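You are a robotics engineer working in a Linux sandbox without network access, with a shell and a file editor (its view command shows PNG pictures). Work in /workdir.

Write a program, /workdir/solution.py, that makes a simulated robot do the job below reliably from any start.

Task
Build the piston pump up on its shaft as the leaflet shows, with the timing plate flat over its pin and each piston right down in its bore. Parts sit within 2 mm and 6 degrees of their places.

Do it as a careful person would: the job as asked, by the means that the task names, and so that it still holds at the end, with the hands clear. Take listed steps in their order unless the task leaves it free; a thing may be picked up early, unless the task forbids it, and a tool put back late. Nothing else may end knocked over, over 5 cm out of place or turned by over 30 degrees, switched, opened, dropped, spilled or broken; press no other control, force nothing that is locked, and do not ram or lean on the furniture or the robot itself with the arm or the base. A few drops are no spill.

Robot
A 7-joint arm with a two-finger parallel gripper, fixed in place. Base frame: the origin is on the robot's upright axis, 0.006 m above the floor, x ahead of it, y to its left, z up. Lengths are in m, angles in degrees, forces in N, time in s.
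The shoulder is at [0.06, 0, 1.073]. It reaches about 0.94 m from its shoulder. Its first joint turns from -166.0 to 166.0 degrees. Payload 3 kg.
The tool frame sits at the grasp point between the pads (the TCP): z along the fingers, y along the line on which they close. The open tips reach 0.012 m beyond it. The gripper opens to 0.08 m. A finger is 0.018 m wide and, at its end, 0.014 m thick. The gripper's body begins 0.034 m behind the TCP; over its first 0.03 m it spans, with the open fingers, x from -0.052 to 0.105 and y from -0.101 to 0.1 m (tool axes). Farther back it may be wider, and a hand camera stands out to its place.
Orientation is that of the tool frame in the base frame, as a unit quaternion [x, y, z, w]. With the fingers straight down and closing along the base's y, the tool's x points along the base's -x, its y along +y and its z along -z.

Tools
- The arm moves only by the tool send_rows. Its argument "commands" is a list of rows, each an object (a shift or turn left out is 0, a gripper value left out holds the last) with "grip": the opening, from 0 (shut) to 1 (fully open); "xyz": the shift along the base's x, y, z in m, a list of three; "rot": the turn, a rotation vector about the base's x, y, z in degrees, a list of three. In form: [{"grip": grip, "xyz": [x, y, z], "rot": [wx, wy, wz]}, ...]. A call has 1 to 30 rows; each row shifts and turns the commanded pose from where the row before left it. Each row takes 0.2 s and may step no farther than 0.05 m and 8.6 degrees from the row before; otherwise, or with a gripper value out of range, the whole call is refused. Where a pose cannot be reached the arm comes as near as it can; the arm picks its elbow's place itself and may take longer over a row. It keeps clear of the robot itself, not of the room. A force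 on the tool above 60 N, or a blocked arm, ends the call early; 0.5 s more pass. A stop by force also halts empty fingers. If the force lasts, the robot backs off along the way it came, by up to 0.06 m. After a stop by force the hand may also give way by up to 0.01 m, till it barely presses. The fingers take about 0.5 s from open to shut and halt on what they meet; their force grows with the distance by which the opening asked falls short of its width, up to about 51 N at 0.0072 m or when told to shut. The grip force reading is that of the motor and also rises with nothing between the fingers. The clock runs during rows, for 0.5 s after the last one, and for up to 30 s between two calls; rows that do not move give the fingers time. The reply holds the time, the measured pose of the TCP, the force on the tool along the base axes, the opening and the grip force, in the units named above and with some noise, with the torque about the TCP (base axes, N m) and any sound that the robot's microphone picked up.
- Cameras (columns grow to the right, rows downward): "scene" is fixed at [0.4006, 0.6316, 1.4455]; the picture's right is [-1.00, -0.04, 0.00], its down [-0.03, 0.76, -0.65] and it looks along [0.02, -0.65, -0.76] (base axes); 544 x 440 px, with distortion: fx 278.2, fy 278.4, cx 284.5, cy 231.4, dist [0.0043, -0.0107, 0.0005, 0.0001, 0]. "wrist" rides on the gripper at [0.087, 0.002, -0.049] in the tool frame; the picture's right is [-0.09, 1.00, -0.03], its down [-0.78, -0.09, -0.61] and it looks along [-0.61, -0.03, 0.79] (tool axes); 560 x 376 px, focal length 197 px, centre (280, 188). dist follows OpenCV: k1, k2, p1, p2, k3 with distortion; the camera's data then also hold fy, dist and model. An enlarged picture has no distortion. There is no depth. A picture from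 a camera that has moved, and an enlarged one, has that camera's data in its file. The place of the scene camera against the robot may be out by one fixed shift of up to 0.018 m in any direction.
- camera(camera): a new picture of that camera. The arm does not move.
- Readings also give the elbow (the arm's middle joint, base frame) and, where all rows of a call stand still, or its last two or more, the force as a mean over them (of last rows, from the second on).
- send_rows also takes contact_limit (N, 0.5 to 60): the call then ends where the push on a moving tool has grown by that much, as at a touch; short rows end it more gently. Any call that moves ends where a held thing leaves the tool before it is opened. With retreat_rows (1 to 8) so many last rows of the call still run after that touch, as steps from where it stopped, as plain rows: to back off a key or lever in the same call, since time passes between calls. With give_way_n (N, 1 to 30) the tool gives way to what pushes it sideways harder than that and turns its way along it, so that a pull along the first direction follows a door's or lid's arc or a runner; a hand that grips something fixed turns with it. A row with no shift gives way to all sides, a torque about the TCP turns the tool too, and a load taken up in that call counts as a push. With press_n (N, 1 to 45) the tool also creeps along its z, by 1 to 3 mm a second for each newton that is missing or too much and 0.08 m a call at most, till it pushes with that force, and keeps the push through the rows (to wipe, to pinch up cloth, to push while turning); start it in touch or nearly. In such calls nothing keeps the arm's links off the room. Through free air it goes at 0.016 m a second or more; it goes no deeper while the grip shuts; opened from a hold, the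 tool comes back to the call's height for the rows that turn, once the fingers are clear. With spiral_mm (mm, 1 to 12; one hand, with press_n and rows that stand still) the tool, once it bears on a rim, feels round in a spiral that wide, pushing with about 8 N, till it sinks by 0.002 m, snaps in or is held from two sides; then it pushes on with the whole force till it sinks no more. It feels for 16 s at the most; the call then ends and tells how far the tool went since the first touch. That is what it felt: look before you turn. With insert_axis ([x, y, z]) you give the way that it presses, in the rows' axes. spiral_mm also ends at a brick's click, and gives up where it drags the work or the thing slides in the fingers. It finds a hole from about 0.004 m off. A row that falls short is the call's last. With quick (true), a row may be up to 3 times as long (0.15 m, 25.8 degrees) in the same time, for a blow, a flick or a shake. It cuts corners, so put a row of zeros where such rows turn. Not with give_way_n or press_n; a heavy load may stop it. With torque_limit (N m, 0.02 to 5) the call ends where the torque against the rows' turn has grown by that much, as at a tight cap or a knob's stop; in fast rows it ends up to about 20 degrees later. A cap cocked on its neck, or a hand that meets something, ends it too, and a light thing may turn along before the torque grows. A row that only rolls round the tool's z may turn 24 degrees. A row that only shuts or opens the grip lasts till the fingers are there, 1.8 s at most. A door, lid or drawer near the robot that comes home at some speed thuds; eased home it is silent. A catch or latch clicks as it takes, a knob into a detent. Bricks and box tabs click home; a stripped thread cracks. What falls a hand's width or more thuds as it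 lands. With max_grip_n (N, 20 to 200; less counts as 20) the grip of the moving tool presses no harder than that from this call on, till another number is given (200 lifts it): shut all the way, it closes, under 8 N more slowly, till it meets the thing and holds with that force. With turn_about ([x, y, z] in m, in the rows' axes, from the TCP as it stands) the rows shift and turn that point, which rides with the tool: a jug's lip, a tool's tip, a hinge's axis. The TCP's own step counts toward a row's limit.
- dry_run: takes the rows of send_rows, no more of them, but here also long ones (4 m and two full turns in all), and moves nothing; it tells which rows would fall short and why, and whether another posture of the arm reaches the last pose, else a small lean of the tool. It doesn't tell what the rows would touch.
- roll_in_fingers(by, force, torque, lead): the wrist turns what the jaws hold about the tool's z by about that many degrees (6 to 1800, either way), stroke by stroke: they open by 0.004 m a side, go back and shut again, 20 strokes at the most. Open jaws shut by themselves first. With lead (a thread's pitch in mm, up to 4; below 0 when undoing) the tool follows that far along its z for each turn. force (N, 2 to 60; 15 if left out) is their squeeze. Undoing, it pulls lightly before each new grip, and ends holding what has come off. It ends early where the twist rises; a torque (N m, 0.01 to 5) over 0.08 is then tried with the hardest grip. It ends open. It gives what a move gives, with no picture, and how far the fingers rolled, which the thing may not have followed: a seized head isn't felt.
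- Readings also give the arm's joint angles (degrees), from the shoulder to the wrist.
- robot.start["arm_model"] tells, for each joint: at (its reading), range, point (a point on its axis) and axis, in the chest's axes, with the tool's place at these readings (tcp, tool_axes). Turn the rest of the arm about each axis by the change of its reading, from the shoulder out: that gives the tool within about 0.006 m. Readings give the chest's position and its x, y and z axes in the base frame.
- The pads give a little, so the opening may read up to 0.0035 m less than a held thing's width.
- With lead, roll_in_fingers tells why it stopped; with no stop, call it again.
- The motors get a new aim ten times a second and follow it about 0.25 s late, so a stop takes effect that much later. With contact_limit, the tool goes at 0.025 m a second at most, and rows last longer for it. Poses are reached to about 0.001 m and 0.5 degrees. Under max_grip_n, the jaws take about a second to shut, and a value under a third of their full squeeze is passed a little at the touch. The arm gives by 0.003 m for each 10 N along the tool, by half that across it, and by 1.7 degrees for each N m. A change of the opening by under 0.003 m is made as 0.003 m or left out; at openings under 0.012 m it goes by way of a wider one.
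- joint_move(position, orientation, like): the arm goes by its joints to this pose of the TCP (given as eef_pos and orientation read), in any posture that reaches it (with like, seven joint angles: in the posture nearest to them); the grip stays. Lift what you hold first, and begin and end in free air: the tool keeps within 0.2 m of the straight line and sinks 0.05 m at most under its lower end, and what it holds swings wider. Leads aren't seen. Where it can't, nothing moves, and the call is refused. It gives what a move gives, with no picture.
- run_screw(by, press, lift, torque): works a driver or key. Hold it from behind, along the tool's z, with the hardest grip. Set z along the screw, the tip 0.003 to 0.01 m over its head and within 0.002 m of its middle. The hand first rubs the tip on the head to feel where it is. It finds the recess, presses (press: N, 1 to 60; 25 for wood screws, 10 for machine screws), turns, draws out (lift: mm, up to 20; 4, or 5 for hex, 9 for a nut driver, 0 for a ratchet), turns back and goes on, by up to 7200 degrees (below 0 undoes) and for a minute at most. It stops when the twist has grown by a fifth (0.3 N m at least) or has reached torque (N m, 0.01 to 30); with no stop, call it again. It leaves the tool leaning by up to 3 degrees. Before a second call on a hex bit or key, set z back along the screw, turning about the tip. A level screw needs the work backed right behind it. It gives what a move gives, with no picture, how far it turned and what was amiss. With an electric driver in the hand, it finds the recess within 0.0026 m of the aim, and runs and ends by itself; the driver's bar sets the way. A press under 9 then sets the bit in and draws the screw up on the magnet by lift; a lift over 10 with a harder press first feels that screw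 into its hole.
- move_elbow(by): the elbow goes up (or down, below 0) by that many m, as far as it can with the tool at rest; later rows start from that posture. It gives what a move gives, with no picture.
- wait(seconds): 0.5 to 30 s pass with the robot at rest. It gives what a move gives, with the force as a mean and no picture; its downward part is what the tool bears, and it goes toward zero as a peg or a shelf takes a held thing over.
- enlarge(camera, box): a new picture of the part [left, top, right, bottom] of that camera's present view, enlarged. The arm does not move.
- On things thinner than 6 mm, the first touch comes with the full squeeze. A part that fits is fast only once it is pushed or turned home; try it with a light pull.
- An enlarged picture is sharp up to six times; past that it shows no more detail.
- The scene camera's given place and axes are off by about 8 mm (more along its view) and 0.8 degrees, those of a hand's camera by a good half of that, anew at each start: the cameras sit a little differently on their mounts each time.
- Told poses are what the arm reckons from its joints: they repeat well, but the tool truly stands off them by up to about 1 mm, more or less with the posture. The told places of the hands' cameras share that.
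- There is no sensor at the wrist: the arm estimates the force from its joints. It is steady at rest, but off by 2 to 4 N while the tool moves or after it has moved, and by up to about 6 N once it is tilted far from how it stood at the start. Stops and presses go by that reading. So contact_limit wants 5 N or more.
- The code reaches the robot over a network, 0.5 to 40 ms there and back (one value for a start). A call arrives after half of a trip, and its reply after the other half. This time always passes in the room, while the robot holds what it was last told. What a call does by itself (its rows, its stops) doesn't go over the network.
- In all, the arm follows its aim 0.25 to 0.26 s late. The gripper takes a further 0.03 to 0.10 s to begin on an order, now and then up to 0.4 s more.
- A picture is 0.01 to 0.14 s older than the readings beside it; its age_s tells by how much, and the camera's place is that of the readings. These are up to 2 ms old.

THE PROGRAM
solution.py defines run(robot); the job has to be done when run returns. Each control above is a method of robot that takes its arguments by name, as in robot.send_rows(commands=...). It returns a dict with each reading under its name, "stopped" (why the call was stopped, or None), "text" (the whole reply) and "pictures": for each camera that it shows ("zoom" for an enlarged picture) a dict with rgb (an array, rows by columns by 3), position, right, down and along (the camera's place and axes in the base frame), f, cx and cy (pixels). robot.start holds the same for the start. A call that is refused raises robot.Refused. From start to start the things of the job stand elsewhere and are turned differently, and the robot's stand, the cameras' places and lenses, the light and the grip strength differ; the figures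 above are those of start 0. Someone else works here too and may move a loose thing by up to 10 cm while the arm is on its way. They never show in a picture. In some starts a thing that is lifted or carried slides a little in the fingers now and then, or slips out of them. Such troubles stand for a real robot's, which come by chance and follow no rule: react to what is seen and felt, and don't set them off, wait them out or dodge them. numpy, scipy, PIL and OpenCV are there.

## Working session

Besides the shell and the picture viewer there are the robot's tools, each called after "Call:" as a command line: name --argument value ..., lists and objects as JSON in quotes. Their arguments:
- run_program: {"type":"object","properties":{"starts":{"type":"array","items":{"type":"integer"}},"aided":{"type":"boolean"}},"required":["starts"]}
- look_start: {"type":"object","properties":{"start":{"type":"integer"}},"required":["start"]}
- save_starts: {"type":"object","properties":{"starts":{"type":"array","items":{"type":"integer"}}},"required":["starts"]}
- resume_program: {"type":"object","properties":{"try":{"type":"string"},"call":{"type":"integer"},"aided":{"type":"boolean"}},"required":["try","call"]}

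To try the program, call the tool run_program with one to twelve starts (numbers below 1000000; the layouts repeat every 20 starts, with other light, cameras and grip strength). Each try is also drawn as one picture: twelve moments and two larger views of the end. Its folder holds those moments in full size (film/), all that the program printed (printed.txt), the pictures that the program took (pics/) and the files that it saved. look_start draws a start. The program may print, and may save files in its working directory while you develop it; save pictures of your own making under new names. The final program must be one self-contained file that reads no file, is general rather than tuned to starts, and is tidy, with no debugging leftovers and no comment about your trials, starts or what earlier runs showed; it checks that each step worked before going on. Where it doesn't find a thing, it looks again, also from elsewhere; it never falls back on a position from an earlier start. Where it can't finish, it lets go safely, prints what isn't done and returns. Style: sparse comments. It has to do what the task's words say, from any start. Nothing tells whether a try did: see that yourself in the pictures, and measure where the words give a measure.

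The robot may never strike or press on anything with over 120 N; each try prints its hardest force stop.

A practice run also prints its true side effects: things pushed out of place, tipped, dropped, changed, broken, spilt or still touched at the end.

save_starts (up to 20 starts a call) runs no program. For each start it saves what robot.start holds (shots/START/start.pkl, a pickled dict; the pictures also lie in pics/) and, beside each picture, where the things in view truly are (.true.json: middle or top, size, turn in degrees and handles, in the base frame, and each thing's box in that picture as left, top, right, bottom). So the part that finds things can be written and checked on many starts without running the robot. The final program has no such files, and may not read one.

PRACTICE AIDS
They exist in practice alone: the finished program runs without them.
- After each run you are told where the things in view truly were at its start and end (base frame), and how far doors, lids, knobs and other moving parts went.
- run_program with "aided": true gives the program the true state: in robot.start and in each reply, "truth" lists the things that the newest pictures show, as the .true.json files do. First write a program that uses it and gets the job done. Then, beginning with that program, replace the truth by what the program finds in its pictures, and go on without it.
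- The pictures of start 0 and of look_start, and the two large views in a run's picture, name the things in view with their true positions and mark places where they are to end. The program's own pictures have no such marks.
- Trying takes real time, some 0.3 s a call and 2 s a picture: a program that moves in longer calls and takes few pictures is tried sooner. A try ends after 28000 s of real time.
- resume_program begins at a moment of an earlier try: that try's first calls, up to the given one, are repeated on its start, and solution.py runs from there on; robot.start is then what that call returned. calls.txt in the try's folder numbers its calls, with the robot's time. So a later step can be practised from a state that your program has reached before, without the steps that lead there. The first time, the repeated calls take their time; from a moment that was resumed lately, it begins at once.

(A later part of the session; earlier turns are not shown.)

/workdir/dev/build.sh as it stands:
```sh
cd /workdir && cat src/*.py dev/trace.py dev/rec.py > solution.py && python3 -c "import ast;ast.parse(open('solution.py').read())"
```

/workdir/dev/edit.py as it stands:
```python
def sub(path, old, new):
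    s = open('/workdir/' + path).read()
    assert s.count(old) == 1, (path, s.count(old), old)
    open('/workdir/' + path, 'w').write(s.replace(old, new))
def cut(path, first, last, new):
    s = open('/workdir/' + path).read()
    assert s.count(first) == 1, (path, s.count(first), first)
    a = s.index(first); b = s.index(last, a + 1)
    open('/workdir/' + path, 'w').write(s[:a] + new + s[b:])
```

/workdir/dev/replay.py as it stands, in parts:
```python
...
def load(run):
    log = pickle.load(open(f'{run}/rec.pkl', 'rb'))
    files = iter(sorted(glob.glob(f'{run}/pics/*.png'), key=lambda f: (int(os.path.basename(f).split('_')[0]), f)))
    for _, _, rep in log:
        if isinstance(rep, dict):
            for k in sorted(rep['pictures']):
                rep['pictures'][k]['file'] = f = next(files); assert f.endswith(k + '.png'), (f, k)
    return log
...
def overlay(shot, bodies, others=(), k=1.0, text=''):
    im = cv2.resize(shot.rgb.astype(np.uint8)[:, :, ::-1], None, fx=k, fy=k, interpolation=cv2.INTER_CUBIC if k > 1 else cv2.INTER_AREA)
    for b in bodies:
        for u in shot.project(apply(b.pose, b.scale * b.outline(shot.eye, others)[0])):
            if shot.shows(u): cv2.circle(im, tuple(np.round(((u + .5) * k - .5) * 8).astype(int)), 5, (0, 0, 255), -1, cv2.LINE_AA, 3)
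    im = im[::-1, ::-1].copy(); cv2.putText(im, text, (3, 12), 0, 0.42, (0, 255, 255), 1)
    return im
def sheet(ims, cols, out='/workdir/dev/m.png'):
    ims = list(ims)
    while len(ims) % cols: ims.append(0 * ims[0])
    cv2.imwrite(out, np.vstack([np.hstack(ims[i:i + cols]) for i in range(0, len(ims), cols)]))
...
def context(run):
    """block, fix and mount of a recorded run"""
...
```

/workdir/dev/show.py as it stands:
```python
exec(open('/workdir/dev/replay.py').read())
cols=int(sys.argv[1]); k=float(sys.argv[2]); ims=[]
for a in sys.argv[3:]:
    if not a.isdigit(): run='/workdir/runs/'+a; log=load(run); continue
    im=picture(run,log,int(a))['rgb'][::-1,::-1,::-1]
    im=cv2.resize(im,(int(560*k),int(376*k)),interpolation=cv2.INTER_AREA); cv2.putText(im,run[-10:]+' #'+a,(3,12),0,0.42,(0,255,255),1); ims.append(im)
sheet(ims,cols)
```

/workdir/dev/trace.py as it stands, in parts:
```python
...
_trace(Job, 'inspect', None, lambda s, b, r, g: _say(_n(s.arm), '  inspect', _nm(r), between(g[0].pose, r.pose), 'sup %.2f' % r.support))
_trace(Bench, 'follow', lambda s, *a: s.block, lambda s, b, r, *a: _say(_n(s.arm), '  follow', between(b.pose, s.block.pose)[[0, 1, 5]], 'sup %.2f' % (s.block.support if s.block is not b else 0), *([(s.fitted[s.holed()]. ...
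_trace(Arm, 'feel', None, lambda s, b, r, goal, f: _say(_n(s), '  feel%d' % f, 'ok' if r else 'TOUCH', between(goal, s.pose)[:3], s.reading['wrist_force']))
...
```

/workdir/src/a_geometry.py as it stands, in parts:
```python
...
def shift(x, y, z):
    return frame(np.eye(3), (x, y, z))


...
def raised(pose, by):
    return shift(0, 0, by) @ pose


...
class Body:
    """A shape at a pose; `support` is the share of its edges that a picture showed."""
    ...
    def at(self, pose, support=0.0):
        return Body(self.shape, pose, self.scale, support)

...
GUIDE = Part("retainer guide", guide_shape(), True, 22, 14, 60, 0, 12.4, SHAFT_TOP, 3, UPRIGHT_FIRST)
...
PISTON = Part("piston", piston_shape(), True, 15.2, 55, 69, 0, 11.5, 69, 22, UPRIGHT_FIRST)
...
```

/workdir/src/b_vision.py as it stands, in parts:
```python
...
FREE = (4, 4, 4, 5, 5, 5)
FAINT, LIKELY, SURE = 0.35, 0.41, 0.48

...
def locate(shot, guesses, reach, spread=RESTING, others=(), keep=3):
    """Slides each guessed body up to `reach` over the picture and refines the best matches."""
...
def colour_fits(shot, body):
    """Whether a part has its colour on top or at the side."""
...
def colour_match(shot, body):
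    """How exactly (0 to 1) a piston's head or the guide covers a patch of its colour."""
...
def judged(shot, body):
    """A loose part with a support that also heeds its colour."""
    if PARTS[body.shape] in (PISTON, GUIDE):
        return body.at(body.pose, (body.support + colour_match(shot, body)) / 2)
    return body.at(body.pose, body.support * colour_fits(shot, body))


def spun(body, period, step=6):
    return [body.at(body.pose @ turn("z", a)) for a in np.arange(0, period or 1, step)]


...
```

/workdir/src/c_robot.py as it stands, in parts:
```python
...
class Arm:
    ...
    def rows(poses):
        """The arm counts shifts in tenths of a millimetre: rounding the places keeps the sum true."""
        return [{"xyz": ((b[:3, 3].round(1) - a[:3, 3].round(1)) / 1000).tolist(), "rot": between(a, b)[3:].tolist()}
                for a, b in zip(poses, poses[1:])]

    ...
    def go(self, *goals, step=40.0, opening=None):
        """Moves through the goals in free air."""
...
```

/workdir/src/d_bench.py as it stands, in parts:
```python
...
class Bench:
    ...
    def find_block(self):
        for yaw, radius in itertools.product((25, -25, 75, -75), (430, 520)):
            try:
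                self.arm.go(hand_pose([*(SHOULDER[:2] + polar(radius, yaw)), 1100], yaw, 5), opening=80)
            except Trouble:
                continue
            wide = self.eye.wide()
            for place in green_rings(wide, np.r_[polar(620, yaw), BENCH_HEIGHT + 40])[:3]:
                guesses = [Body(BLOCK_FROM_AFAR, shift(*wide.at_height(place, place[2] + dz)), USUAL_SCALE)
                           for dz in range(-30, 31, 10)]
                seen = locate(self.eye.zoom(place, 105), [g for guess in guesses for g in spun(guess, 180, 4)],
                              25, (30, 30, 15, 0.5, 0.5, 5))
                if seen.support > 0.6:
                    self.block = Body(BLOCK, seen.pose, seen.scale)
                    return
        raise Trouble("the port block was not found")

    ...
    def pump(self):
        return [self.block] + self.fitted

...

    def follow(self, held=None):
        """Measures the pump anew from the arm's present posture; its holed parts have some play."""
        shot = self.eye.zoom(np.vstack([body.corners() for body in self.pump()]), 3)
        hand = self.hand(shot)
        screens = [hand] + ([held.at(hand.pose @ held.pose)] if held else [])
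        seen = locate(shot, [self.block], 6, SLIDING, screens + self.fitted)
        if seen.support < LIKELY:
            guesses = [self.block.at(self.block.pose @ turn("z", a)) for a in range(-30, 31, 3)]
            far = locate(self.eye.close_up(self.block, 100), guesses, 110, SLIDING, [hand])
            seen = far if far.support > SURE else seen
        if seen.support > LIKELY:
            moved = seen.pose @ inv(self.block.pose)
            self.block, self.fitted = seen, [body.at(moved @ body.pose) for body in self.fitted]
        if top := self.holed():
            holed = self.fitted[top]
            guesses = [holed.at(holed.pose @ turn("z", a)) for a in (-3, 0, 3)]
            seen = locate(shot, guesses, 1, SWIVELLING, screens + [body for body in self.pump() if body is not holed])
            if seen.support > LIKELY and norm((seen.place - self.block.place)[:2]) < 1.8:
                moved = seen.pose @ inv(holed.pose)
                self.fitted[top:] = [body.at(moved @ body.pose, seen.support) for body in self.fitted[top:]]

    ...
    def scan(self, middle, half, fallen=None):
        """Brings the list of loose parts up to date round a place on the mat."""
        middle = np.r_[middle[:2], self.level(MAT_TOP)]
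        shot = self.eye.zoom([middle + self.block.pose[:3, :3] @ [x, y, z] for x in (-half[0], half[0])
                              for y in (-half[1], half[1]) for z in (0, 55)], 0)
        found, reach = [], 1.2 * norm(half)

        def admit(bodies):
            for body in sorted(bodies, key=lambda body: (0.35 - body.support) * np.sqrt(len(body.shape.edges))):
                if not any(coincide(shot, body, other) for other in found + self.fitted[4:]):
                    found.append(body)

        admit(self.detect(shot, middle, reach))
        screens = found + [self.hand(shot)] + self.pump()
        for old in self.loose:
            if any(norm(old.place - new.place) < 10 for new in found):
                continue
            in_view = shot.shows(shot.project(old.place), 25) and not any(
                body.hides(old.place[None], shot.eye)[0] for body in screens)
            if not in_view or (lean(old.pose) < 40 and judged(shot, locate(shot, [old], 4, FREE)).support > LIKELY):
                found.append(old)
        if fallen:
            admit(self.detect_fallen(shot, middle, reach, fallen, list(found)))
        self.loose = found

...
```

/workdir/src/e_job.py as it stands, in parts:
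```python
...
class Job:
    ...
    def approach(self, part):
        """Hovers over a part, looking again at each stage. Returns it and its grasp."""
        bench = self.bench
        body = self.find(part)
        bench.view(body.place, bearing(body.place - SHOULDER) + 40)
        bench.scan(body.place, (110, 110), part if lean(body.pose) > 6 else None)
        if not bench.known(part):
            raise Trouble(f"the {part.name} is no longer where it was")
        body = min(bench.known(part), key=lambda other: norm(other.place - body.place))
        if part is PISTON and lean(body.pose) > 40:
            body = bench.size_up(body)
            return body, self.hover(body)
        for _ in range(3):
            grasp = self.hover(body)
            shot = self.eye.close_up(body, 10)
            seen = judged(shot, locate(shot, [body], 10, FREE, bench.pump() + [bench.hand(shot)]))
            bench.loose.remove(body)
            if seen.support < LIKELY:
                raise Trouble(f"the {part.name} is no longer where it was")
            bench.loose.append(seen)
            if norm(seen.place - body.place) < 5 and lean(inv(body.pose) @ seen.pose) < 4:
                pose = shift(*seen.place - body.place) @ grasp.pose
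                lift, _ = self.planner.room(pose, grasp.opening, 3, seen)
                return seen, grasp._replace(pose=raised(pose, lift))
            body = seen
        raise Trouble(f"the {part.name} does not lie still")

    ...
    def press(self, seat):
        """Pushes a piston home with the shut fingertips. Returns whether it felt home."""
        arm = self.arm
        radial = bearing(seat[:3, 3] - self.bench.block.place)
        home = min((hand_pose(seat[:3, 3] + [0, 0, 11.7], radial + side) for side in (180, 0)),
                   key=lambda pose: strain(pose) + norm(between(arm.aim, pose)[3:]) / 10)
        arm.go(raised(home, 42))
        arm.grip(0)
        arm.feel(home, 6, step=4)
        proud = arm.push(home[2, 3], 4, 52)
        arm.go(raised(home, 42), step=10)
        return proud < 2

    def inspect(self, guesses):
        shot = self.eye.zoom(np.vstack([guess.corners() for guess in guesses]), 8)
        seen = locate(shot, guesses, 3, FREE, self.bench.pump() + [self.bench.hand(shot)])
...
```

View /workdir/dev/m.png

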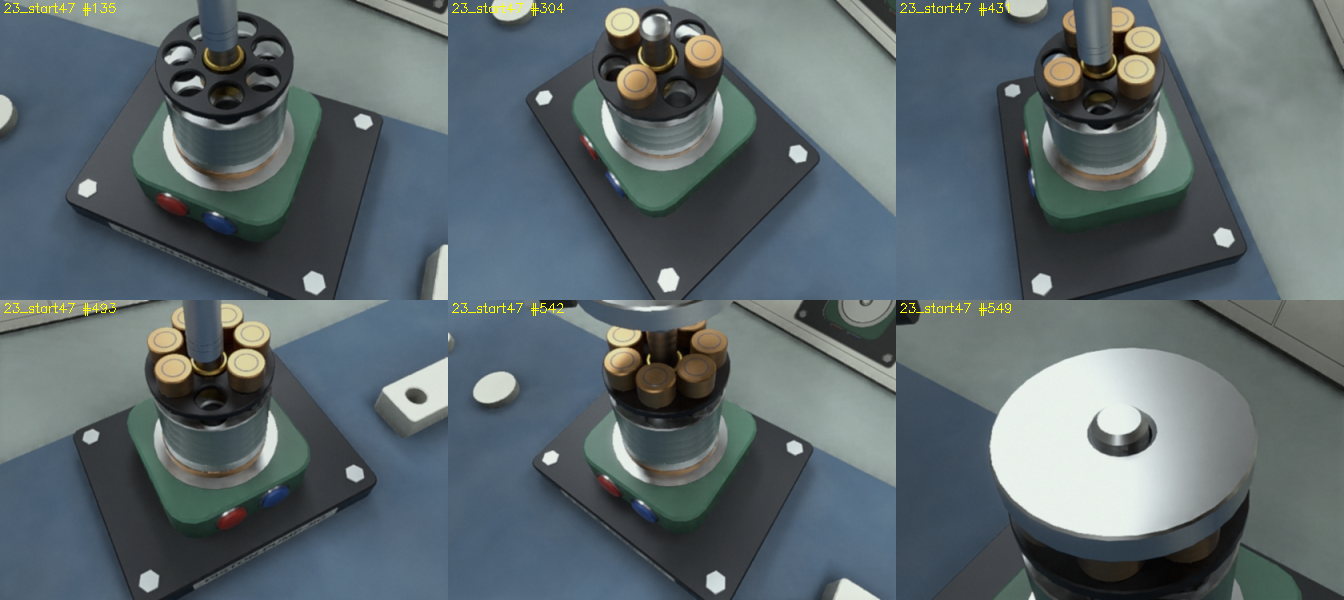

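```bash
cd /workdir && python3 - <<'E'
exec(open('dev/edit.py').read())
sub('src/d_bench.py', '''    def follow(self, held=None):''', '''    def move_pump(self, by):
        self.block, *self.fitted = [body.at(by @ body.pose, body.support) for body in self.pump()]

    def follow(self, held=None):''')
sub('src/d_bench.py', '''            moved = seen.pose @ inv(self.block.pose)
            self.block, self.fitted = seen, [body.at(moved @ body.pose) for body in self.fitted]
''', '''            self.move_pump(seen.pose @ inv(self.block.pose))
''')
sub('src/e_job.py', '''        arm.go(raised(home, 42), step=10)
        return proud < 2
''', '''        arm.go(raised(home, 42), step=10)
        if abs(proud) < 2:
            self.bench.move_pump(shift(0, 0, proud / 2))
        return proud < 2
''')
E
for r in runs/02[23]_*; do echo -n "$(basename $r | cut -c10-): "; grep "inspect pist\|FITTED" $r/trace.txt | awk '/FITTED/{if(n)printf "%d ",n; n=0; next}{n++}'; done; echo; sed -n '/#12[0-9] /,/FITTED 5/p' runs/023_start48/trace.txt | cut -c1-190; grep "APPROACH pist" runs/023_start47/trace.txt | cut -c1-100
```

```text
14: 1 1 1 1 1 1 1 18: 1 1 1 1 1 1 1 19: 1 1 1 1 1 1 1 22: 1 2 1 1 1 1 1 26: 1 1 1 1 1 1 1 27: 1 1 1 1 1 1 1 40: 1 1 1 1 1 1 1 41: 1 1 1 1 1 1 1 42: 1 2 1 1 1 1 1 43: 1 1 1 1 1 1 1 44: 1 1 1 1 1 1 1 45: 1 1 1 1 1 1 1 46: 1 1 1 1 1 1 1 47: 1 1 1 2 1 1 1 48: 2 2 1 1 1 1 1 49: 2 1 1 1 1 1 1 50: 1 1 1 1 1 1 1 51: 1 1 1 1 1 1 1 
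#123   inspect reta [-0.26 -0.29 -0.18  0.13  0.04 -1.4 ] sup 0.76
#123 FITTED 4
#128 APPROACH pist(672,203,797 l0 0.76) [673. 204. 798.  66.   0.   0.] 29 True
#130   feel6 ok [ 0.18 -0.1  -0.04] [-1.1, 0.6, 0.4]
#133   feel22 ok [-0.22 -0.   -0.51] [-0.5, -0.8, -1.7]
#135 TROUBLE stopped in row 8: the held thing left the tool; the commanded pose is now the measured one [645. 332. 950.  74.   0.   0.]
#140   follow [-0.08  0.08  0.05] sup 0.80 [-0.48 -0.4 ] -1.4 sup 0.76
#141   inspect reta [ 0.1   0.09 -0.16  0.18 -0.02  0.06] sup 0.76
#142   inspect pist [ -7.32 -25.27  13.73   0.28  -0.08  -0.11] sup 0.40
#147 scan pist(800,135,797 l0 0.67) pist(727,293,797 l0 0.65) pist(726,158,797 l0 0.64) pist(763,265,798 l0 0.62) pist(796,238,799 l0 0.59) pist(850,237,796 l0 0.74) pist(663,231,751 l89 0.0
#152 APPROACH pist(726,157,798 l0 0.74) [726. 158. 799.  64.   0.   0.] 29 True
#154   feel6 ok [ 0.09 -0.06  0.16] [-0.4, -1.2, 0.9]
#157   feel22 ok [-0.11 -0.16  0.29] [-0.6, 0.0, -1.4]
#160   follow [-0.24 -0.43 -0.  ] sup 0.76 [-0.22 -0.55] -1.4 sup 0.73
#161   in hand pist [-0.24 -0.04  0.19  0.01  0.33  0.12] sup 0.71 w 13.6
#164   feel13 ok [0.72 0.6  3.99] [-1.1, 1.0, 6.8]
#165   in hand pist [-0.17 -0.02  0.1   0.54 -0.43  0.19] sup 0.64 w 13.6
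#171   feel6 TOUCH [0.63 0.04 5.3 ] [-0.2, -0.1, 1.4]
#180   push -0.4 (4, 52) 17
#182   inspect pist [ 0.98  0.95 -0.51  0.07  0.43  0.09] sup 0.79
#182 FITTED 5
#127 APPROACH pist(651,-12,801 l0 0.45) [652. -12. 803.  13.  -0.  -0.] 28 True
#184 APPROACH pist(657,91,801 l0 0.63) [657.  92. 802.  51.   0.   0.] 28 True
#239 APPROACH pist(687,-21,801 l0 0.59) [688. -21. 802.  39.   0.  -0.] 28 True
#296 APPROACH pist(770,102,801 l0 0.57) [771. 102. 802.  77.   0.   0.] 28 True
#361 APPROACH pist(748,139,801 l0 0.55) [748. 139. 802.  90.   0.   0.] 28 True
#423 APPROACH pist(726,175,801 l1 0.63) [726. 176. 802.  64.   0.   0.] 28 True
#485 APPROACH pist(791,29,801 l0 0.65) [792.  30. 803.  51.   0.  -0.] 28 True
```

```bash
cd /workdir && cat > dev/t1.py <<'E'
exec(open('/workdir/dev/replay.py').read())
import re
ims=[]; rows=[]
for run in sorted(glob.glob('/workdir/runs/02[023]_*')):
    if not os.path.exists(run+'/rec.pkl'): continue
    log,block,shot,hand=context(run)
    for l in open(run+'/trace.txt'):
        m=re.match(r'#(\d+) APPROACH (pist|guid)\((-?\d+),(-?\d+),(\d+) l(\d+) ([\d.]+)',l)
        if m and int(m[6])<10:
            i=int(m[1]); s=shot(i); part=PISTON if m[2]=='pist' else GUIDE
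            b=Body(part.shape,shift(*[int(m[k])+.5 for k in (3,4,5)]),block.scale)
            seen=locate(s,[b],10,FREE,[hand(i)])
            rows.append((seen.support,colour_match(s,seen),bool(colour_fits(s,seen)),run[-7:],i,overlay(s,[],k=.5,text='%s %d %.2f %.2f'%(run[-7:],i,seen.support,colour_match(s,seen)))))
rows.sort(key=lambda r:r[0]+r[1])
for r in rows[:10]: print('%.2f %.2f'%r[:2],*r[2:5])
print(len(rows), min(r[0] for r in rows), sum(not r[2] for r in rows))
sheet([r[5] for r in rows[:8]],4)
E
python3 dev/t1.py
```

```text
0.71 0.19 True start47 127
0.70 0.41 True start47 361
0.71 0.41 True start48 187
0.76 0.37 True start27 127
0.65 0.48 True start16 254
0.70 0.43 True start47 296
0.69 0.46 True start22 283
0.68 0.47 True start27 277
0.70 0.46 True start48 262
0.68 0.49 True start49 127
183 0.525823216940907 0
```

View /workdir/dev/m.png

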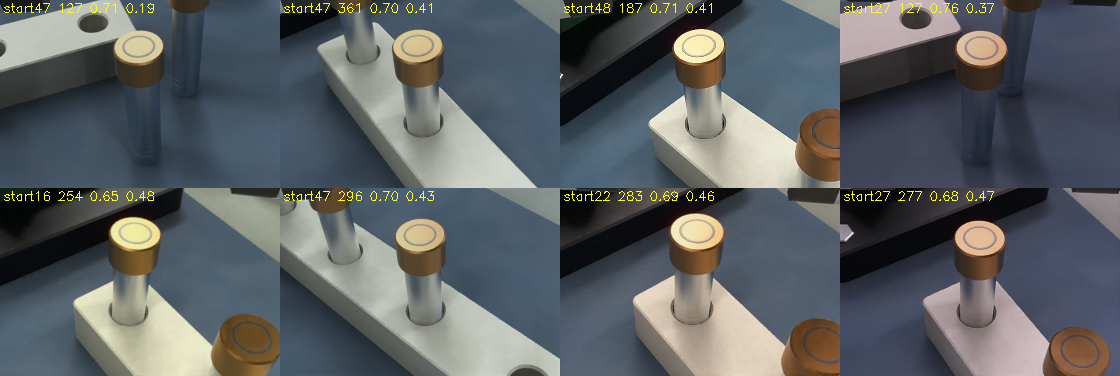

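```bash
cd /workdir && python3 - <<'E'
exec(open('dev/edit.py').read())
sub('src/b_vision.py', "FAINT, LIKELY, SURE = 0.35, 0.41, 0.48", "FAINT, LIKELY, SURE, CLEAR = 0.35, 0.41, 0.48, 0.6")
sub('src/b_vision.py', '''def spun(body''', '''def confirmed(shot, body):
    return body.support > CLEAR or judged(shot, body).support > LIKELY


def spun(body''')
sub('src/d_bench.py', "if seen.support > 0.6:", "if seen.support > CLEAR:")
sub('src/d_bench.py', "judged(shot, locate(shot, [old], 4, FREE)).support > LIKELY):", "confirmed(shot, locate(shot, [old], 4, FREE))):")
sub('src/e_job.py', '''            seen = judged(shot, locate(shot, [body], 10, FREE, bench.pump() + [bench.hand(shot)]))
            bench.loose.remove(body)
            if seen.support < LIKELY:
''', '''            seen = locate(shot, [body], 10, FREE, bench.pump() + [bench.hand(shot)])
            bench.loose.remove(body)
            if not confirmed(shot, seen):
''')
sub('dev/trace.py', "'sup %.2f' % (s.block.support if s.block is not b else 0)", "'sup %.2f' % (1 if s.block is not b else 0)")
E
sh dev/build.sh; for r in runs/02[23]_*; do echo -n "$(basename $r | cut -c10-):$(grep -m1 survey $r/trace.txt | grep -o ' [a-z]\{4\} ' | wc -l)/$(grep -c survey $r/trace.txt) "; done
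```

```text
14:12/1 18:11/1 19:12/1 22:12/1 26:12/1 27:10/1 40:12/1 41:12/1 42:12/1 43:12/1 44:12/1 45:12/1 46:12/1 47:10/1 48:12/3 49:10/1 50:12/1 51:11/1 
```

Call:
run_program --starts '[52,53,54,55,56,57,58,59,60,61,62,63]'

```text
start 52: the program ran to its end; ended at 546 s after 371 calls; force stops 0; side effects: none; picture: runs/024_start52/film.png
truly, at the start (base frame, m): timing plate middle [0.403, 0.487, 0.762], turned -2.0 degrees; piston barrel middle [0.55, 0.125, 0.771], turned 94.0 degrees; retainer guide middle [0.391, 0.271, 0.758], turned 93.0 degrees; retainer plate middle [0.33, 0.553, 0.761], turned -31.0 degrees; thrust plate middle [0.733, 0.114, 0.763], turned -42.0 degrees; slipper piston middle [0.619, 0.301, 0.778], turned -42.0 degrees; slipper piston middle [0.653, 0.271, 0.778], turned -42.0 degrees; slipper piston middle [0.738, 0.246, 0.778], turned -80.0 degrees; slipper piston middle [0.754, 0.185, 0.778], turned 80.0 degrees; slipper piston middle [0.575, 0.196, 0.778], turned -29.0 degrees; slipper piston middle [0.608, 0.166, 0.778], turned 131.0 degrees; slipper piston middle [0.654, 0.087, 0.778], turned -124.0 degrees; piston pump board middle [0.481, 0.339, 0.757], turned -42.0 degrees
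truly, at the end (base frame, m): timing plate middle [0.538, 0.403, 0.795], turned -42.0 degrees; piston barrel middle [0.539, 0.404, 0.818], turned 112.0 degrees; retainer plate middle [0.539, 0.404, 0.847], turned -42.0 degrees; thrust plate middle [0.538, 0.403, 0.864], turned -7.0 degrees; slipper piston middle [0.549, 0.388, 0.833], turned -6.0 degrees; slipper piston middle [0.534, 0.386, 0.833], turned 140.0 degrees; port block middle [0.538, 0.404, 0.812], turned -42.0 degrees; piston pump board middle [0.481, 0.339, 0.757], turned -42.0 degrees; leaflet middle [0.649, 0.638, 0.876], turned -58.0 degrees
the retainer guide is no longer where it was

start 53: the program ran to its end; ended at 520 s after 361 calls; force stops 0; side effects: none; picture: runs/024_start53/film.png
truly, at the start (base frame, m): timing plate middle [0.543, 0.442, 0.763], turned -13.0 degrees; piston barrel middle [0.41, 0.351, 0.772], turned 139.0 degrees; retainer guide middle [0.551, 0.239, 0.759], turned -90.0 degrees; retainer plate middle [0.485, 0.52, 0.762], turned -42.0 degrees; thrust plate middle [0.791, 0.015, 0.764], turned -53.0 degrees; slipper piston middle [0.717, 0.219, 0.779], turned -53.0 degrees; slipper piston middle [0.743, 0.183, 0.779], turned -53.0 degrees; slipper piston middle [0.739, 0.137, 0.779], turned 44.0 degrees; slipper piston middle [0.746, 0.106, 0.779], turned 112.0 degrees; slipper piston middle [0.581, 0.102, 0.779], turned 151.0 degrees; slipper piston middle [0.648, 0.086, 0.779], turned 55.0 degrees; slipper piston middle [0.7, -0.024, 0.779], turned -15.0 degrees; piston pump board middle [0.59, 0.283, 0.758], turned -53.0 degrees; port block middle [0.658, 0.334, 0.812], turned -53.0 degrees
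truly, at the end (base frame, m): timing plate middle [0.658, 0.334, 0.796], turned -53.0 degrees; piston barrel middle [0.659, 0.334, 0.818], turned 101.0 degrees; retainer plate middle [0.659, 0.334, 0.847], turned -54.0 degrees; thrust plate middle [0.659, 0.334, 0.864], turned -29.0 degrees; slipper piston middle [0.666, 0.317, 0.833], turned -5.0 degrees; slipper piston middle [0.65, 0.318, 0.833], turned 121.0 degrees; slipper piston middle [0.641, 0.331, 0.833], turned 136.0 degrees; port block middle [0.658, 0.334, 0.812], turned -53.0 degrees; piston pump board middle [0.59, 0.283, 0.758], turned -53.0 degrees; leaflet middle [0.831, 0.454, 0.877], turned -56.0 degrees

start 54: the program ran to its end; ended at 421 s after 369 calls; force stops 0; side effects: none; picture: runs/024_start54/film.png
truly, at the start (base frame, m): timing plate middle [0.515, 0.369, 0.758], turned -15.0 degrees; piston barrel middle [0.345, 0.444, 0.767], turned 13.0 degrees; retainer guide middle [0.473, 0.212, 0.755], turned 47.0 degrees; retainer plate middle [0.461, 0.446, 0.757], turned -44.0 degrees; thrust plate middle [0.734, -0.06, 0.759], turned 31.0 degrees; slipper piston middle [0.674, 0.15, 0.774], turned -55.0 degrees; slipper piston middle [0.699, 0.114, 0.774], turned -55.0 degrees; slipper piston middle [0.723, 0.079, 0.774], turned -55.0 degrees; slipper piston middle [0.772, 0.02, 0.774], turned -60.0 degrees; slipper piston middle [0.583, 0.036, 0.774], turned -171.0 degrees; slipper piston middle [0.635, 0.027, 0.774], turned 113.0 degrees; slipper piston middle [0.66, -0.009, 0.774], turned 128.0 degrees
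truly, at the end (base frame, m): timing plate middle [0.621, 0.262, 0.79], turned -55.0 degrees; piston barrel middle [0.549, 0.354, 0.774], turned 70.0 degrees; retainer guide middle [0.473, 0.212, 0.755], turned 47.0 degrees; retainer plate middle [0.461, 0.446, 0.757], turned -44.0 degrees; thrust plate middle [0.734, -0.06, 0.759], turned 31.0 degrees; slipper piston middle [0.674, 0.15, 0.774], turned -55.0 degrees; slipper piston middle [0.699, 0.114, 0.774], turned -55.0 degrees; slipper piston middle [0.772, 0.02, 0.774], turned -60.0 degrees; slipper piston middle [0.583, 0.036, 0.774], turned -171.0 degrees; port block middle [0.622, 0.262, 0.806], turned -55.0 degrees; piston pump board middle [0.554, 0.215, 0.754], turned -55.0 degrees; leaflet middle [0.896, 0.359, 0.873], turned -56.0 degrees
stopped in row 13: the held thing left the tool; the commanded pose is now the measured one
the barrel is no longer where it was
the barrel is no longer where it was
the barrel is no longer where it was
the barrel is no longer where it was
the barrel is no longer where it was
the barrel is no longer where it was
the arm fell short of its goal
the arm fell short of its goal
the arm fell short of its goal
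the barrel is no longer where it was
the barrel is no longer where it was
the barrel is no longer where it was
the barrel is no longer where it was
Not fitted: barrel, retainer guide, retainer plate, piston, piston, piston, piston, piston, piston, piston, thrust plate

start 55: the program ran to its end; ended at 516 s after 358 calls; force stops 0; side effects: none; picture: runs/024_start55/film.png
truly, at the start (base frame, m): timing plate middle [0.404, 0.407, 0.752], turned 3.0 degrees; piston barrel middle [0.372, 0.287, 0.761], turned 37.0 degrees; retainer guide middle [0.382, 0.191, 0.748], turned 144.0 degrees; retainer plate middle [0.325, 0.466, 0.751], turned -26.0 degrees; thrust plate middle [0.755, 0.054, 0.753], turned 159.0 degrees; slipper piston middle [0.637, 0.238, 0.768], turned -37.0 degrees; slipper piston middle [0.674, 0.21, 0.768], turned -37.0 degrees; slipper piston middle [0.64, 0.162, 0.768], turned -110.0 degrees; slipper piston middle [0.777, 0.122, 0.768], turned 179.0 degrees; slipper piston middle [0.602, 0.128, 0.768], turned 176.0 degrees; slipper piston middle [0.632, 0.079, 0.768], turned -77.0 degrees; slipper piston middle [0.679, 0.127, 0.768], turned 52.0 degrees
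truly, at the end (base frame, m): timing plate middle [0.548, 0.335, 0.785], turned -37.0 degrees; piston barrel middle [0.548, 0.334, 0.808], turned 15.0 degrees; retainer plate middle [0.548, 0.334, 0.838], turned -37.0 degrees; thrust plate middle [0.548, 0.334, 0.854], turned -174.0 degrees; slipper piston middle [0.531, 0.325, 0.823], turned -73.0 degrees; slipper piston middle [0.544, 0.316, 0.823], turned -170.0 degrees; slipper piston middle [0.56, 0.32, 0.823], turned 130.0 degrees; port block middle [0.548, 0.334, 0.802], turned -37.0 degrees; piston pump board middle [0.495, 0.264, 0.747], turned -37.0 degrees; leaflet middle [0.623, 0.521, 0.866], turned -35.0 degrees

start 56: the program ran to its end; ended at 578 s after 418 calls; force stops 0; side effects: none; picture: runs/024_start56/film.png
truly, at the start (base frame, m): timing plate middle [0.589, 0.392, 0.759], turned -9.0 degrees; piston barrel middle [0.506, 0.206, 0.768], turned 111.0 degrees; retainer guide middle [0.433, 0.367, 0.756], turned 175.0 degrees; retainer plate middle [0.527, 0.464, 0.759], turned -38.0 degrees; thrust plate middle [0.863, -0.011, 0.76], turned -49.0 degrees; slipper piston middle [0.776, 0.184, 0.775], turned -49.0 degrees; slipper piston middle [0.805, 0.151, 0.775], turned -49.0 degrees; slipper piston middle [0.834, 0.118, 0.775], turned -49.0 degrees; slipper piston middle [0.844, 0.063, 0.775], turned -55.0 degrees; slipper piston middle [0.684, 0.044, 0.775], turned -154.0 degrees; slipper piston middle [0.708, 0.058, 0.775], turned 13.0 degrees; slipper piston middle [0.761, -0.057, 0.775], turned 60.0 degrees
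truly, at the end (base frame, m): timing plate middle [0.711, 0.293, 0.792], turned -49.0 degrees; piston barrel middle [0.711, 0.294, 0.814], turned 105.0 degrees; retainer plate middle [0.711, 0.294, 0.843], turned -49.0 degrees; thrust plate middle [0.711, 0.293, 0.859], turned -149.0 degrees; slipper piston middle [0.704, 0.277, 0.829], turned 29.0 degrees; port block middle [0.711, 0.294, 0.808], turned -49.0 degrees; piston pump board middle [0.647, 0.238, 0.755], turned -49.0 degrees; leaflet middle [0.847, 0.541, 0.874], turned -67.0 degrees
the barrel is no longer where it was

start 57: the program ran to its end; ended at 666 s after 563 calls; force stops 0; side effects: none; picture: runs/024_start57/film.png
truly, at the start (base frame, m): timing plate middle [0.403, 0.486, 0.751], turned 9.0 degrees; piston barrel middle [0.166, 0.395, 0.76], turned -172.0 degrees; retainer guide middle [0.514, 0.281, 0.747], turned -45.0 degrees; retainer plate middle [0.321, 0.536, 0.75], turned -20.0 degrees; thrust plate middle [0.789, 0.184, 0.752], turned -31.0 degrees; slipper piston middle [0.645, 0.345, 0.767], turned -31.0 degrees; slipper piston middle [0.649, 0.29, 0.767], turned -114.0 degrees; slipper piston middle [0.762, 0.318, 0.767], turned -67.0 degrees; slipper piston middle [0.721, 0.26, 0.767], turned -82.0 degrees; slipper piston middle [0.594, 0.241, 0.767], turned -128.0 degrees; slipper piston middle [0.64, 0.196, 0.767], turned 172.0 degrees; slipper piston middle [0.697, 0.118, 0.767], turned -108.0 degrees
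truly, at the end (base frame, m): timing plate middle [0.551, 0.431, 0.784], turned -32.0 degrees; piston barrel middle [0.551, 0.43, 0.806], turned 175.0 degrees; retainer plate middle [0.551, 0.43, 0.835], turned -31.0 degrees; thrust plate middle [0.55, 0.43, 0.851], turned -11.0 degrees; slipper piston middle [0.564, 0.418, 0.821], turned 30.0 degrees; slipper piston middle [0.536, 0.42, 0.821], turned -113.0 degrees; slipper piston middle [0.549, 0.412, 0.821], turned -106.0 degrees; port block middle [0.55, 0.43, 0.8], turned -31.0 degrees; piston pump board middle [0.505, 0.357, 0.746], turned -31.0 degrees; leaflet middle [0.596, 0.696, 0.866], turned -38.0 degrees
the hand met something on its way down to the retainer guide
the hand met something on its way down to the retainer guide

start 58: the program ran to its end; ended at 559 s after 417 calls; force stops 0; side effects: none; picture: runs/024_start58/film.png
truly, at the start (base frame, m): timing plate middle [0.489, 0.386, 0.761], turned -9.0 degrees; piston barrel middle [0.301, 0.458, 0.77], turned 164.0 degrees; retainer guide middle [0.328, 0.287, 0.758], turned -42.0 degrees; retainer plate middle [0.426, 0.458, 0.76], turned -38.0 degrees; thrust plate middle [0.769, -0.004, 0.762], turned -25.0 degrees; slipper piston middle [0.676, 0.179, 0.777], turned -49.0 degrees; slipper piston middle [0.705, 0.146, 0.777], turned -49.0 degrees; slipper piston middle [0.734, 0.113, 0.777], turned -49.0 degrees; slipper piston middle [0.77, 0.105, 0.777], turned -63.0 degrees; slipper piston middle [0.598, 0.074, 0.777], turned 10.0 degrees; slipper piston middle [0.633, 0.034, 0.777], turned 79.0 degrees; slipper piston middle [0.653, -0.04, 0.777], turned -34.0 degrees
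truly, at the end (base frame, m): timing plate middle [0.611, 0.288, 0.794], turned -49.0 degrees; piston barrel middle [0.611, 0.288, 0.816], turned 105.0 degrees; retainer plate middle [0.611, 0.289, 0.845], turned -49.0 degrees; thrust plate middle [0.611, 0.288, 0.861], turned 4.0 degrees; slipper piston middle [0.594, 0.284, 0.831], turned -124.0 degrees; slipper piston middle [0.62, 0.272, 0.831], turned 60.0 degrees; slipper piston middle [0.604, 0.272, 0.831], turned 93.0 degrees; port block middle [0.611, 0.288, 0.81], turned -49.0 degrees; piston pump board middle [0.547, 0.233, 0.757], turned -49.0 degrees; leaflet middle [0.878, 0.383, 0.876], turned -45.0 degrees

start 59: the program ran to its end; ended at 573 s after 386 calls; force stops 0; side effects: none; picture: runs/024_start59/film.png
truly, at the start (base frame, m): timing plate middle [0.398, 0.512, 0.763], turned -3.0 degrees; piston barrel middle [0.304, 0.454, 0.772], turned 92.0 degrees; retainer guide middle [0.32, 0.321, 0.759], turned 160.0 degrees; retainer plate middle [0.326, 0.579, 0.762], turned -32.0 degrees; thrust plate middle [0.723, 0.129, 0.764], turned -43.0 degrees; slipper piston middle [0.612, 0.32, 0.779], turned -43.0 degrees; slipper piston middle [0.645, 0.289, 0.779], turned -43.0 degrees; slipper piston middle [0.678, 0.258, 0.779], turned -43.0 degrees; slipper piston middle [0.669, 0.226, 0.779], turned 165.0 degrees; slipper piston middle [0.565, 0.215, 0.779], turned 90.0 degrees; slipper piston middle [0.599, 0.184, 0.779], turned 20.0 degrees; slipper piston middle [0.642, 0.076, 0.779], turned 156.0 degrees
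truly, at the end (base frame, m): timing plate middle [0.532, 0.424, 0.796], turned -43.0 degrees; piston barrel middle [0.533, 0.425, 0.819], turned 60.0 degrees; retainer plate middle [0.533, 0.425, 0.849], turned -44.0 degrees; thrust plate middle [0.532, 0.425, 0.865], turned -9.0 degrees; slipper piston middle [0.543, 0.41, 0.834], turned 10.0 degrees; slipper piston middle [0.515, 0.418, 0.834], turned -57.0 degrees; slipper piston middle [0.527, 0.408, 0.834], turned 73.0 degrees; port block middle [0.533, 0.425, 0.813], turned -43.0 degrees; piston pump board middle [0.474, 0.361, 0.758], turned -43.0 degrees; leaflet middle [0.682, 0.59, 0.877], turned -32.0 degrees
stopped in row 6: the held thing left the tool; the commanded pose is now the measured one
stopped in row 6: the held thing left the tool; the commanded pose is now the measured one

start 60: the program ran to its end; ended at 547 s after 388 calls; force stops 0; side effects: none; picture: runs/024_start60/film.png
truly, at the start (base frame, m): timing plate middle [0.578, 0.42, 0.753], turned -10.0 degrees; piston barrel middle [0.396, 0.44, 0.761], turned -86.0 degrees; retainer guide middle [0.352, 0.391, 0.749], turned 32.0 degrees; retainer plate middle [0.516, 0.495, 0.752], turned -39.0 degrees; thrust plate middle [0.843, 0.007, 0.753], turned -50.0 degrees; slipper piston middle [0.717, 0.171, 0.768], turned -141.0 degrees; slipper piston middle [0.788, 0.172, 0.768], turned -50.0 degrees; slipper piston middle [0.792, 0.136, 0.768], turned -75.0 degrees; slipper piston middle [0.837, 0.071, 0.768], turned 6.0 degrees; slipper piston middle [0.682, 0.123, 0.768], turned -31.0 degrees; slipper piston middle [0.73, 0.077, 0.768], turned -59.0 degrees; slipper piston middle [0.787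, 0.055, 0.768], turned -122.0 degrees
truly, at the end (base frame, m): timing plate middle [0.698, 0.319, 0.785], turned -50.0 degrees; piston barrel middle [0.698, 0.319, 0.808], turned -101.0 degrees; retainer plate middle [0.698, 0.319, 0.836], turned -50.0 degrees; thrust plate middle [0.697, 0.318, 0.853], turned -114.0 degrees; slipper piston middle [0.706, 0.302, 0.822], turned -25.0 degrees; slipper piston middle [0.69, 0.302, 0.822], turned -44.0 degrees; port block middle [0.697, 0.319, 0.801], turned -50.0 degrees; piston pump board middle [0.631, 0.264, 0.748], turned -50.0 degrees; leaflet middle [0.894, 0.517, 0.867], turned -67.0 degrees

start 61: the program ran to its end; ended at 565 s after 419 calls; force stops 0; side effects: none; picture: runs/024_start61/film.png
truly, at the start (base frame, m): timing plate middle [0.544, 0.38, 0.764], turned -16.0 degrees; piston barrel middle [0.555, 0.119, 0.773], turned -39.0 degrees; retainer guide middle [0.474, 0.336, 0.761], turned -55.0 degrees; retainer plate middle [0.489, 0.46, 0.763], turned -45.0 degrees; thrust plate middle [0.77, -0.056, 0.765], turned -56.0 degrees; slipper piston middle [0.705, 0.15, 0.78], turned -56.0 degrees; slipper piston middle [0.663, 0.085, 0.78], turned -31.0 degrees; slipper piston middle [0.755, 0.076, 0.78], turned -56.0 degrees; slipper piston middle [0.782, -0.002, 0.78], turned 35.0 degrees; slipper piston middle [0.615, 0.075, 0.78], turned 56.0 degrees; slipper piston middle [0.684, 0.037, 0.78], turned 81.0 degrees; slipper piston middle [0.638, -0.056, 0.78], turned -158.0 degrees
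truly, at the end (base frame, m): timing plate middle [0.654, 0.268, 0.797], turned -56.0 degrees; piston barrel middle [0.654, 0.268, 0.82], turned -56.0 degrees; retainer plate middle [0.654, 0.268, 0.849], turned -56.0 degrees; thrust plate middle [0.653, 0.268, 0.865], turned -21.0 degrees; slipper piston middle [0.636, 0.265, 0.834], turned 1.0 degrees; slipper piston middle [0.645, 0.252, 0.834], turned 64.0 degrees; slipper piston middle [0.661, 0.251, 0.834], turned 141.0 degrees; port block middle [0.654, 0.268, 0.813], turned -56.0 degrees; piston pump board middle [0.583, 0.22, 0.76], turned -56.0 degrees; leaflet middle [0.796, 0.474, 0.879], turned -47.0 degrees

start 62: the program ran to its end; ended at 513 s after 356 calls; force stops 0; side effects: none; picture: runs/024_start62/film.png
truly, at the start (base frame, m): timing plate middle [0.377, 0.541, 0.75], turned 1.0 degrees; piston barrel middle [0.443, 0.388, 0.759], turned -25.0 degrees; retainer guide middle [0.275, 0.436, 0.746], turned -79.0 degrees; retainer plate middle [0.299, 0.603, 0.749], turned -28.0 degrees; thrust plate middle [0.734, 0.194, 0.751], turned -10.0 degrees; slipper piston middle [0.606, 0.364, 0.766], turned -39.0 degrees; slipper piston middle [0.641, 0.335, 0.766], turned -39.0 degrees; slipper piston middle [0.714, 0.343, 0.766], turned -159.0 degrees; slipper piston middle [0.666, 0.245, 0.766], turned -44.0 degrees; slipper piston middle [0.567, 0.255, 0.766], turned 169.0 degrees; slipper piston middle [0.582, 0.209, 0.766], turned 178.0 degrees; slipper piston middle [0.636, 0.17, 0.766], turned 85.0 degrees; piston pump board middle [0.464, 0.395, 0.745], turned -39.0 degrees
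truly, at the end (base frame, m): timing plate middle [0.518, 0.463, 0.784], turned -39.0 degrees; piston barrel middle [0.519, 0.464, 0.807], turned -39.0 degrees; retainer plate middle [0.519, 0.464, 0.837], turned -39.0 degrees; thrust plate middle [0.519, 0.463, 0.853], turned 16.0 degrees; slipper piston middle [0.53, 0.449, 0.822], turned 20.0 degrees; slipper piston middle [0.515, 0.445, 0.822], turned -170.0 degrees; port block middle [0.518, 0.463, 0.8], turned -39.0 degrees; piston pump board middle [0.464, 0.395, 0.745], turned -39.0 degrees; leaflet middle [0.699, 0.667, 0.864], turned -26.0 degrees

start 63: the program ran to its end; ended at 532 s after 367 calls; force stops 0; side effects: none; picture: runs/024_start63/film.png
truly, at the start (base frame, m): timing plate middle [0.432, 0.375, 0.761], turned 3.0 degrees; piston barrel middle [0.487, 0.169, 0.77], turned 29.0 degrees; retainer guide middle [0.422, 0.122, 0.757], turned 65.0 degrees; retainer plate middle [0.353, 0.435, 0.76], turned -26.0 degrees; thrust plate middle [0.795, 0.034, 0.762], turned -2.0 degrees; slipper piston middle [0.665, 0.204, 0.777], turned -37.0 degrees; slipper piston middle [0.701, 0.176, 0.777], turned -37.0 degrees; slipper piston middle [0.737, 0.149, 0.777], turned -37.0 degrees; slipper piston middle [0.696, 0.096, 0.777], turned 53.0 degrees; slipper piston middle [0.629, 0.094, 0.777], turned -93.0 degrees; slipper piston middle [0.657, 0.039, 0.777], turned 108.0 degrees; slipper piston middle [0.689, 0.006, 0.777], turned 144.0 degrees; piston pump board middle [0.522, 0.232, 0.756], turned -37.0 degrees
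truly, at the end (base frame, m): timing plate middle [0.576, 0.301, 0.795], turned -38.0 degrees; piston barrel middle [0.576, 0.301, 0.818], turned 14.0 degrees; retainer plate middle [0.576, 0.301, 0.847], turned -38.0 degrees; thrust plate middle [0.575, 0.302, 0.864], turned 25.0 degrees; slipper piston middle [0.588, 0.287, 0.833], turned -11.0 degrees; slipper piston middle [0.559, 0.293, 0.833], turned -113.0 degrees; slipper piston middle [0.572, 0.283, 0.833], turned -67.0 degrees; port block middle [0.575, 0.301, 0.811], turned -37.0 degrees; piston pump board middle [0.522, 0.232, 0.756], turned -37.0 degrees; leaflet middle [0.645, 0.519, 0.875], turned -39.0 degrees
the barrel is no longer where it was
```

```bash
cd /workdir; sed -n '/FITTED 1/,$p' runs/024_start54/trace.txt | grep -v "scan $" | cut -c1-110 | head -40; echo; grep -A14 "FITTED 2" runs/024_start57/trace.txt | cut -c1-130
```

```text
#62 FITTED 1
#67 APPROACH barr(344,443,785 l0 0.69) [345. 444. 787. 103.   0.   0.] 66 True
#69   feel6 ok [ 0.47  0.57 -0.38] [0.6, 0.3, 0.5]
#72   feel22 ok [-0.33  0.37 -0.42] [1.0, -0.5, -4.8]
#74 TROUBLE stopped in row 13: the held thing left the tool; the commanded pose is now the measured one [594. 
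#79   follow [ 0.02 -0.08  0.07] sup 1.00
#80   inspect timi [-0.07  0.18 -0.53  0.18 -0.25 -0.1 ] sup 0.79
#81   inspect barr [ 0.08 -3.02  0.6   4.72 -0.96 44.39] sup 0.15
#89 scan barr(531,359,774 l89 0.72)
#94 scan barr(589,288,803 l90 0.67)
#97 TROUBLE the barrel is no longer where it was [598. 275. 860. 125.  45.   0.]
#101   follow [-0.1  -0.16 -0.02] sup 1.00
#102   inspect timi [-0.03  0.25 -0.66  0.18 -0.27 -0.09] sup 0.79
#103   inspect barr [-0.63 -2.58  1.93  3.68 -1.48 47.48] sup 0.15
#112 scan barr(628,59,775 l83 0.76) barr(530,359,776 l87 0.67)
#120 scan barr(530,359,776 l87 0.67) barr(446,109,766 l89 0.63) barr(574,223,813 l84 0.51)
#123 TROUBLE the barrel is no longer where it was [591. 220. 869. 169.  20.  -0.]
#127   follow [0.02 0.21 0.01] sup 1.00
#128   inspect timi [-0.1   0.25 -0.63  0.17 -0.31 -0.09] sup 0.79
#129   inspect barr [-0.23 -2.81  0.96  4.61 -1.18 45.53] sup 0.15
#136 scan barr(530,359,776 l87 0.67) barr(623,178,784 l88 0.69)
#139 TROUBLE the barrel is no longer where it was [633. 164. 840. -55. -20.   0.]
#143   follow [0.07 0.1  0.01] sup 1.00
#144   inspect timi [-0.12  0.14 -0.32  0.17 -0.21 -0.15] sup 0.78
#145   inspect barr [-0.41 -2.85  1.56  3.83  0.64 -4.92] sup 0.16
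#148 TROUBLE the barrel is no longer where it was [521. 315. 951.  77.  10.  -0.]
#159 scan barr(568,314,797 l96 0.70)
#164 scan barr(567,345,775 l89 0.60) barr(417,492,788 l84 0.54)
#168 TROUBLE the barrel is no longer where it was [552. 352. 832. -21.  38.   0.]
#175 scan barr(562,640,777 l85 0.71)
#178 TROUBLE the barrel is no longer where it was [544. 648. 834. 158.  20.   0.]
#181 TROUBLE the arm fell short of its goal [534. 635. 948. 137.  18.   0.]
#184 TROUBLE the arm fell short of its goal [530. 630. 948. 130.  17.  -0.]
#187 TROUBLE the arm fell short of its goal [525. 623. 949. 120.  16.  -0.]
#207 survey reta 0.65 guid 0.70 pist 0.74 pist 0.71 pist 0.69 pist 0.62 pist 0.74 pist 0.64 thru 0.72 pist 0.7
#228 scan barr(456,134,779 l96 0.73)
#234 scan barr(456,134,779 l96 0.73)
#239 scan barr(529,356,773 l87 0.61)
#244 scan barr(367,511,755 l95 0.72) barr(530,359,775 l87 0.69)
#251 survey reta 0.61 guid 0.75 pist 0.51 pist 0.70 pist 0.69 pist 0.62 pist 0.59 pist 0.78 pist 0.68 thru 0.8

#82 FITTED 2
#87 APPROACH guid(514,281,753 l0 0.72) [515. 281. 754.  77.  -0.   0.] 35 True
#89   feel6 TOUCH [1.16 0.36 3.27] [1.6, 0.1, 0.7]
#89 TROUBLE the hand met something on its way down to the retainer guide [516. 282. 757.  77.  -0.  -0.]
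#96 APPROACH guid(514,281,753 l0 0.69) [514. 281. 754.  64.  -0.   0.] 35 True
#98   feel6 TOUCH [-0.14  0.06  4.77] [0.8, 0.0, 1.6]
#98 TROUBLE the hand met something on its way down to the retainer guide [514. 281. 758.  64.  -0.  -0.]
#105 APPROACH guid(514,281,753 l0 0.69) [514. 281. 754.  90.   0.  -0.] 35 True
#107   feel6 ok [-0.22  0.03 -0.03] [-0.3, 0.1, 1.7]
#110   feel22 ok [-0.52 -0.07 -0.16] [-0.2, -0.4, 0.5]
#113   follow [-0.13  0.35  0.04] sup 1.00 [ 0.09 -0.03] 0.2 sup 0.64
#114   in hand guid [-0.42  0.05  0.11  0.09  0.18  2.35] sup 0.65 w 20.1
#116   feel13 ok [-0.17  0.32  0.25] [0.3, -1.4, -0.4]
#117   in hand guid [ 0.41 -0.03 -0.28  0.11 -0.05  6.97] sup 0.57 w 20.1
#120   inspect guid [-0.05  0.36 -0.51  0.21 -0.46 -6.26] sup 0.61
```

```bash
cd /workdir && python3 - <<'E'
exec(open('/workdir/dev/replay.py').read())
log=load('runs/024_start57')
for i in (88,89,97,98,106,107):
    print(i, log[i][0], len(log[i][1].get('commands',[])), log[i][2]['stopped'], log[i][2]['wrist_force'], log[i][2]['eef_pos'])
log=load('runs/024_start54')
print([(i,log[i][0][:3]) for i in range(81,98)])
E
python3 dev/show.py 3 0.8 024_start54 85 86 89 91 94 97
```

```text
88 send_rows 3 None [-1.8, -0.3, 2.8] [0.5147, 0.2811, 0.7807]
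89 send_rows 14 stopped in row 14: the force on the tool changed by as much as was asked; the commanded pose now lies on the row's line, as far along as the tool got [1.6, 0.1, 0.7] [0.5157, 0.2815, 0.757]
97 send_rows 3 None [-0.8, -0.6, 2.1] [0.5146, 0.2812, 0.781]
98 send_rows 14 stopped in row 14: the force on the tool changed by as much as was asked; the commanded pose now lies on the row's line, as far along as the tool got [0.8, 0.0, 1.6] [0.5143, 0.2813, 0.7584]
106 send_rows 3 None [-0.7, -0.7, 1.9] [0.5141, 0.2808, 0.7804]
107 send_rows 14 None [-0.3, 0.1, 1.7] [0.514, 0.2811, 0.7536]
[(81, 'enl'), (82, 'sen'), (83, 'enl'), (84, 'sen'), (85, 'enl'), (86, 'enl'), (87, 'enl'), (88, 'enl'), (89, 'enl'), (90, 'sen'), (91, 'enl'), (92, 'enl'), (93, 'enl'), (94, 'enl'), (95, 'dry'), (96, 'sen'), (97, 'enl')]
```

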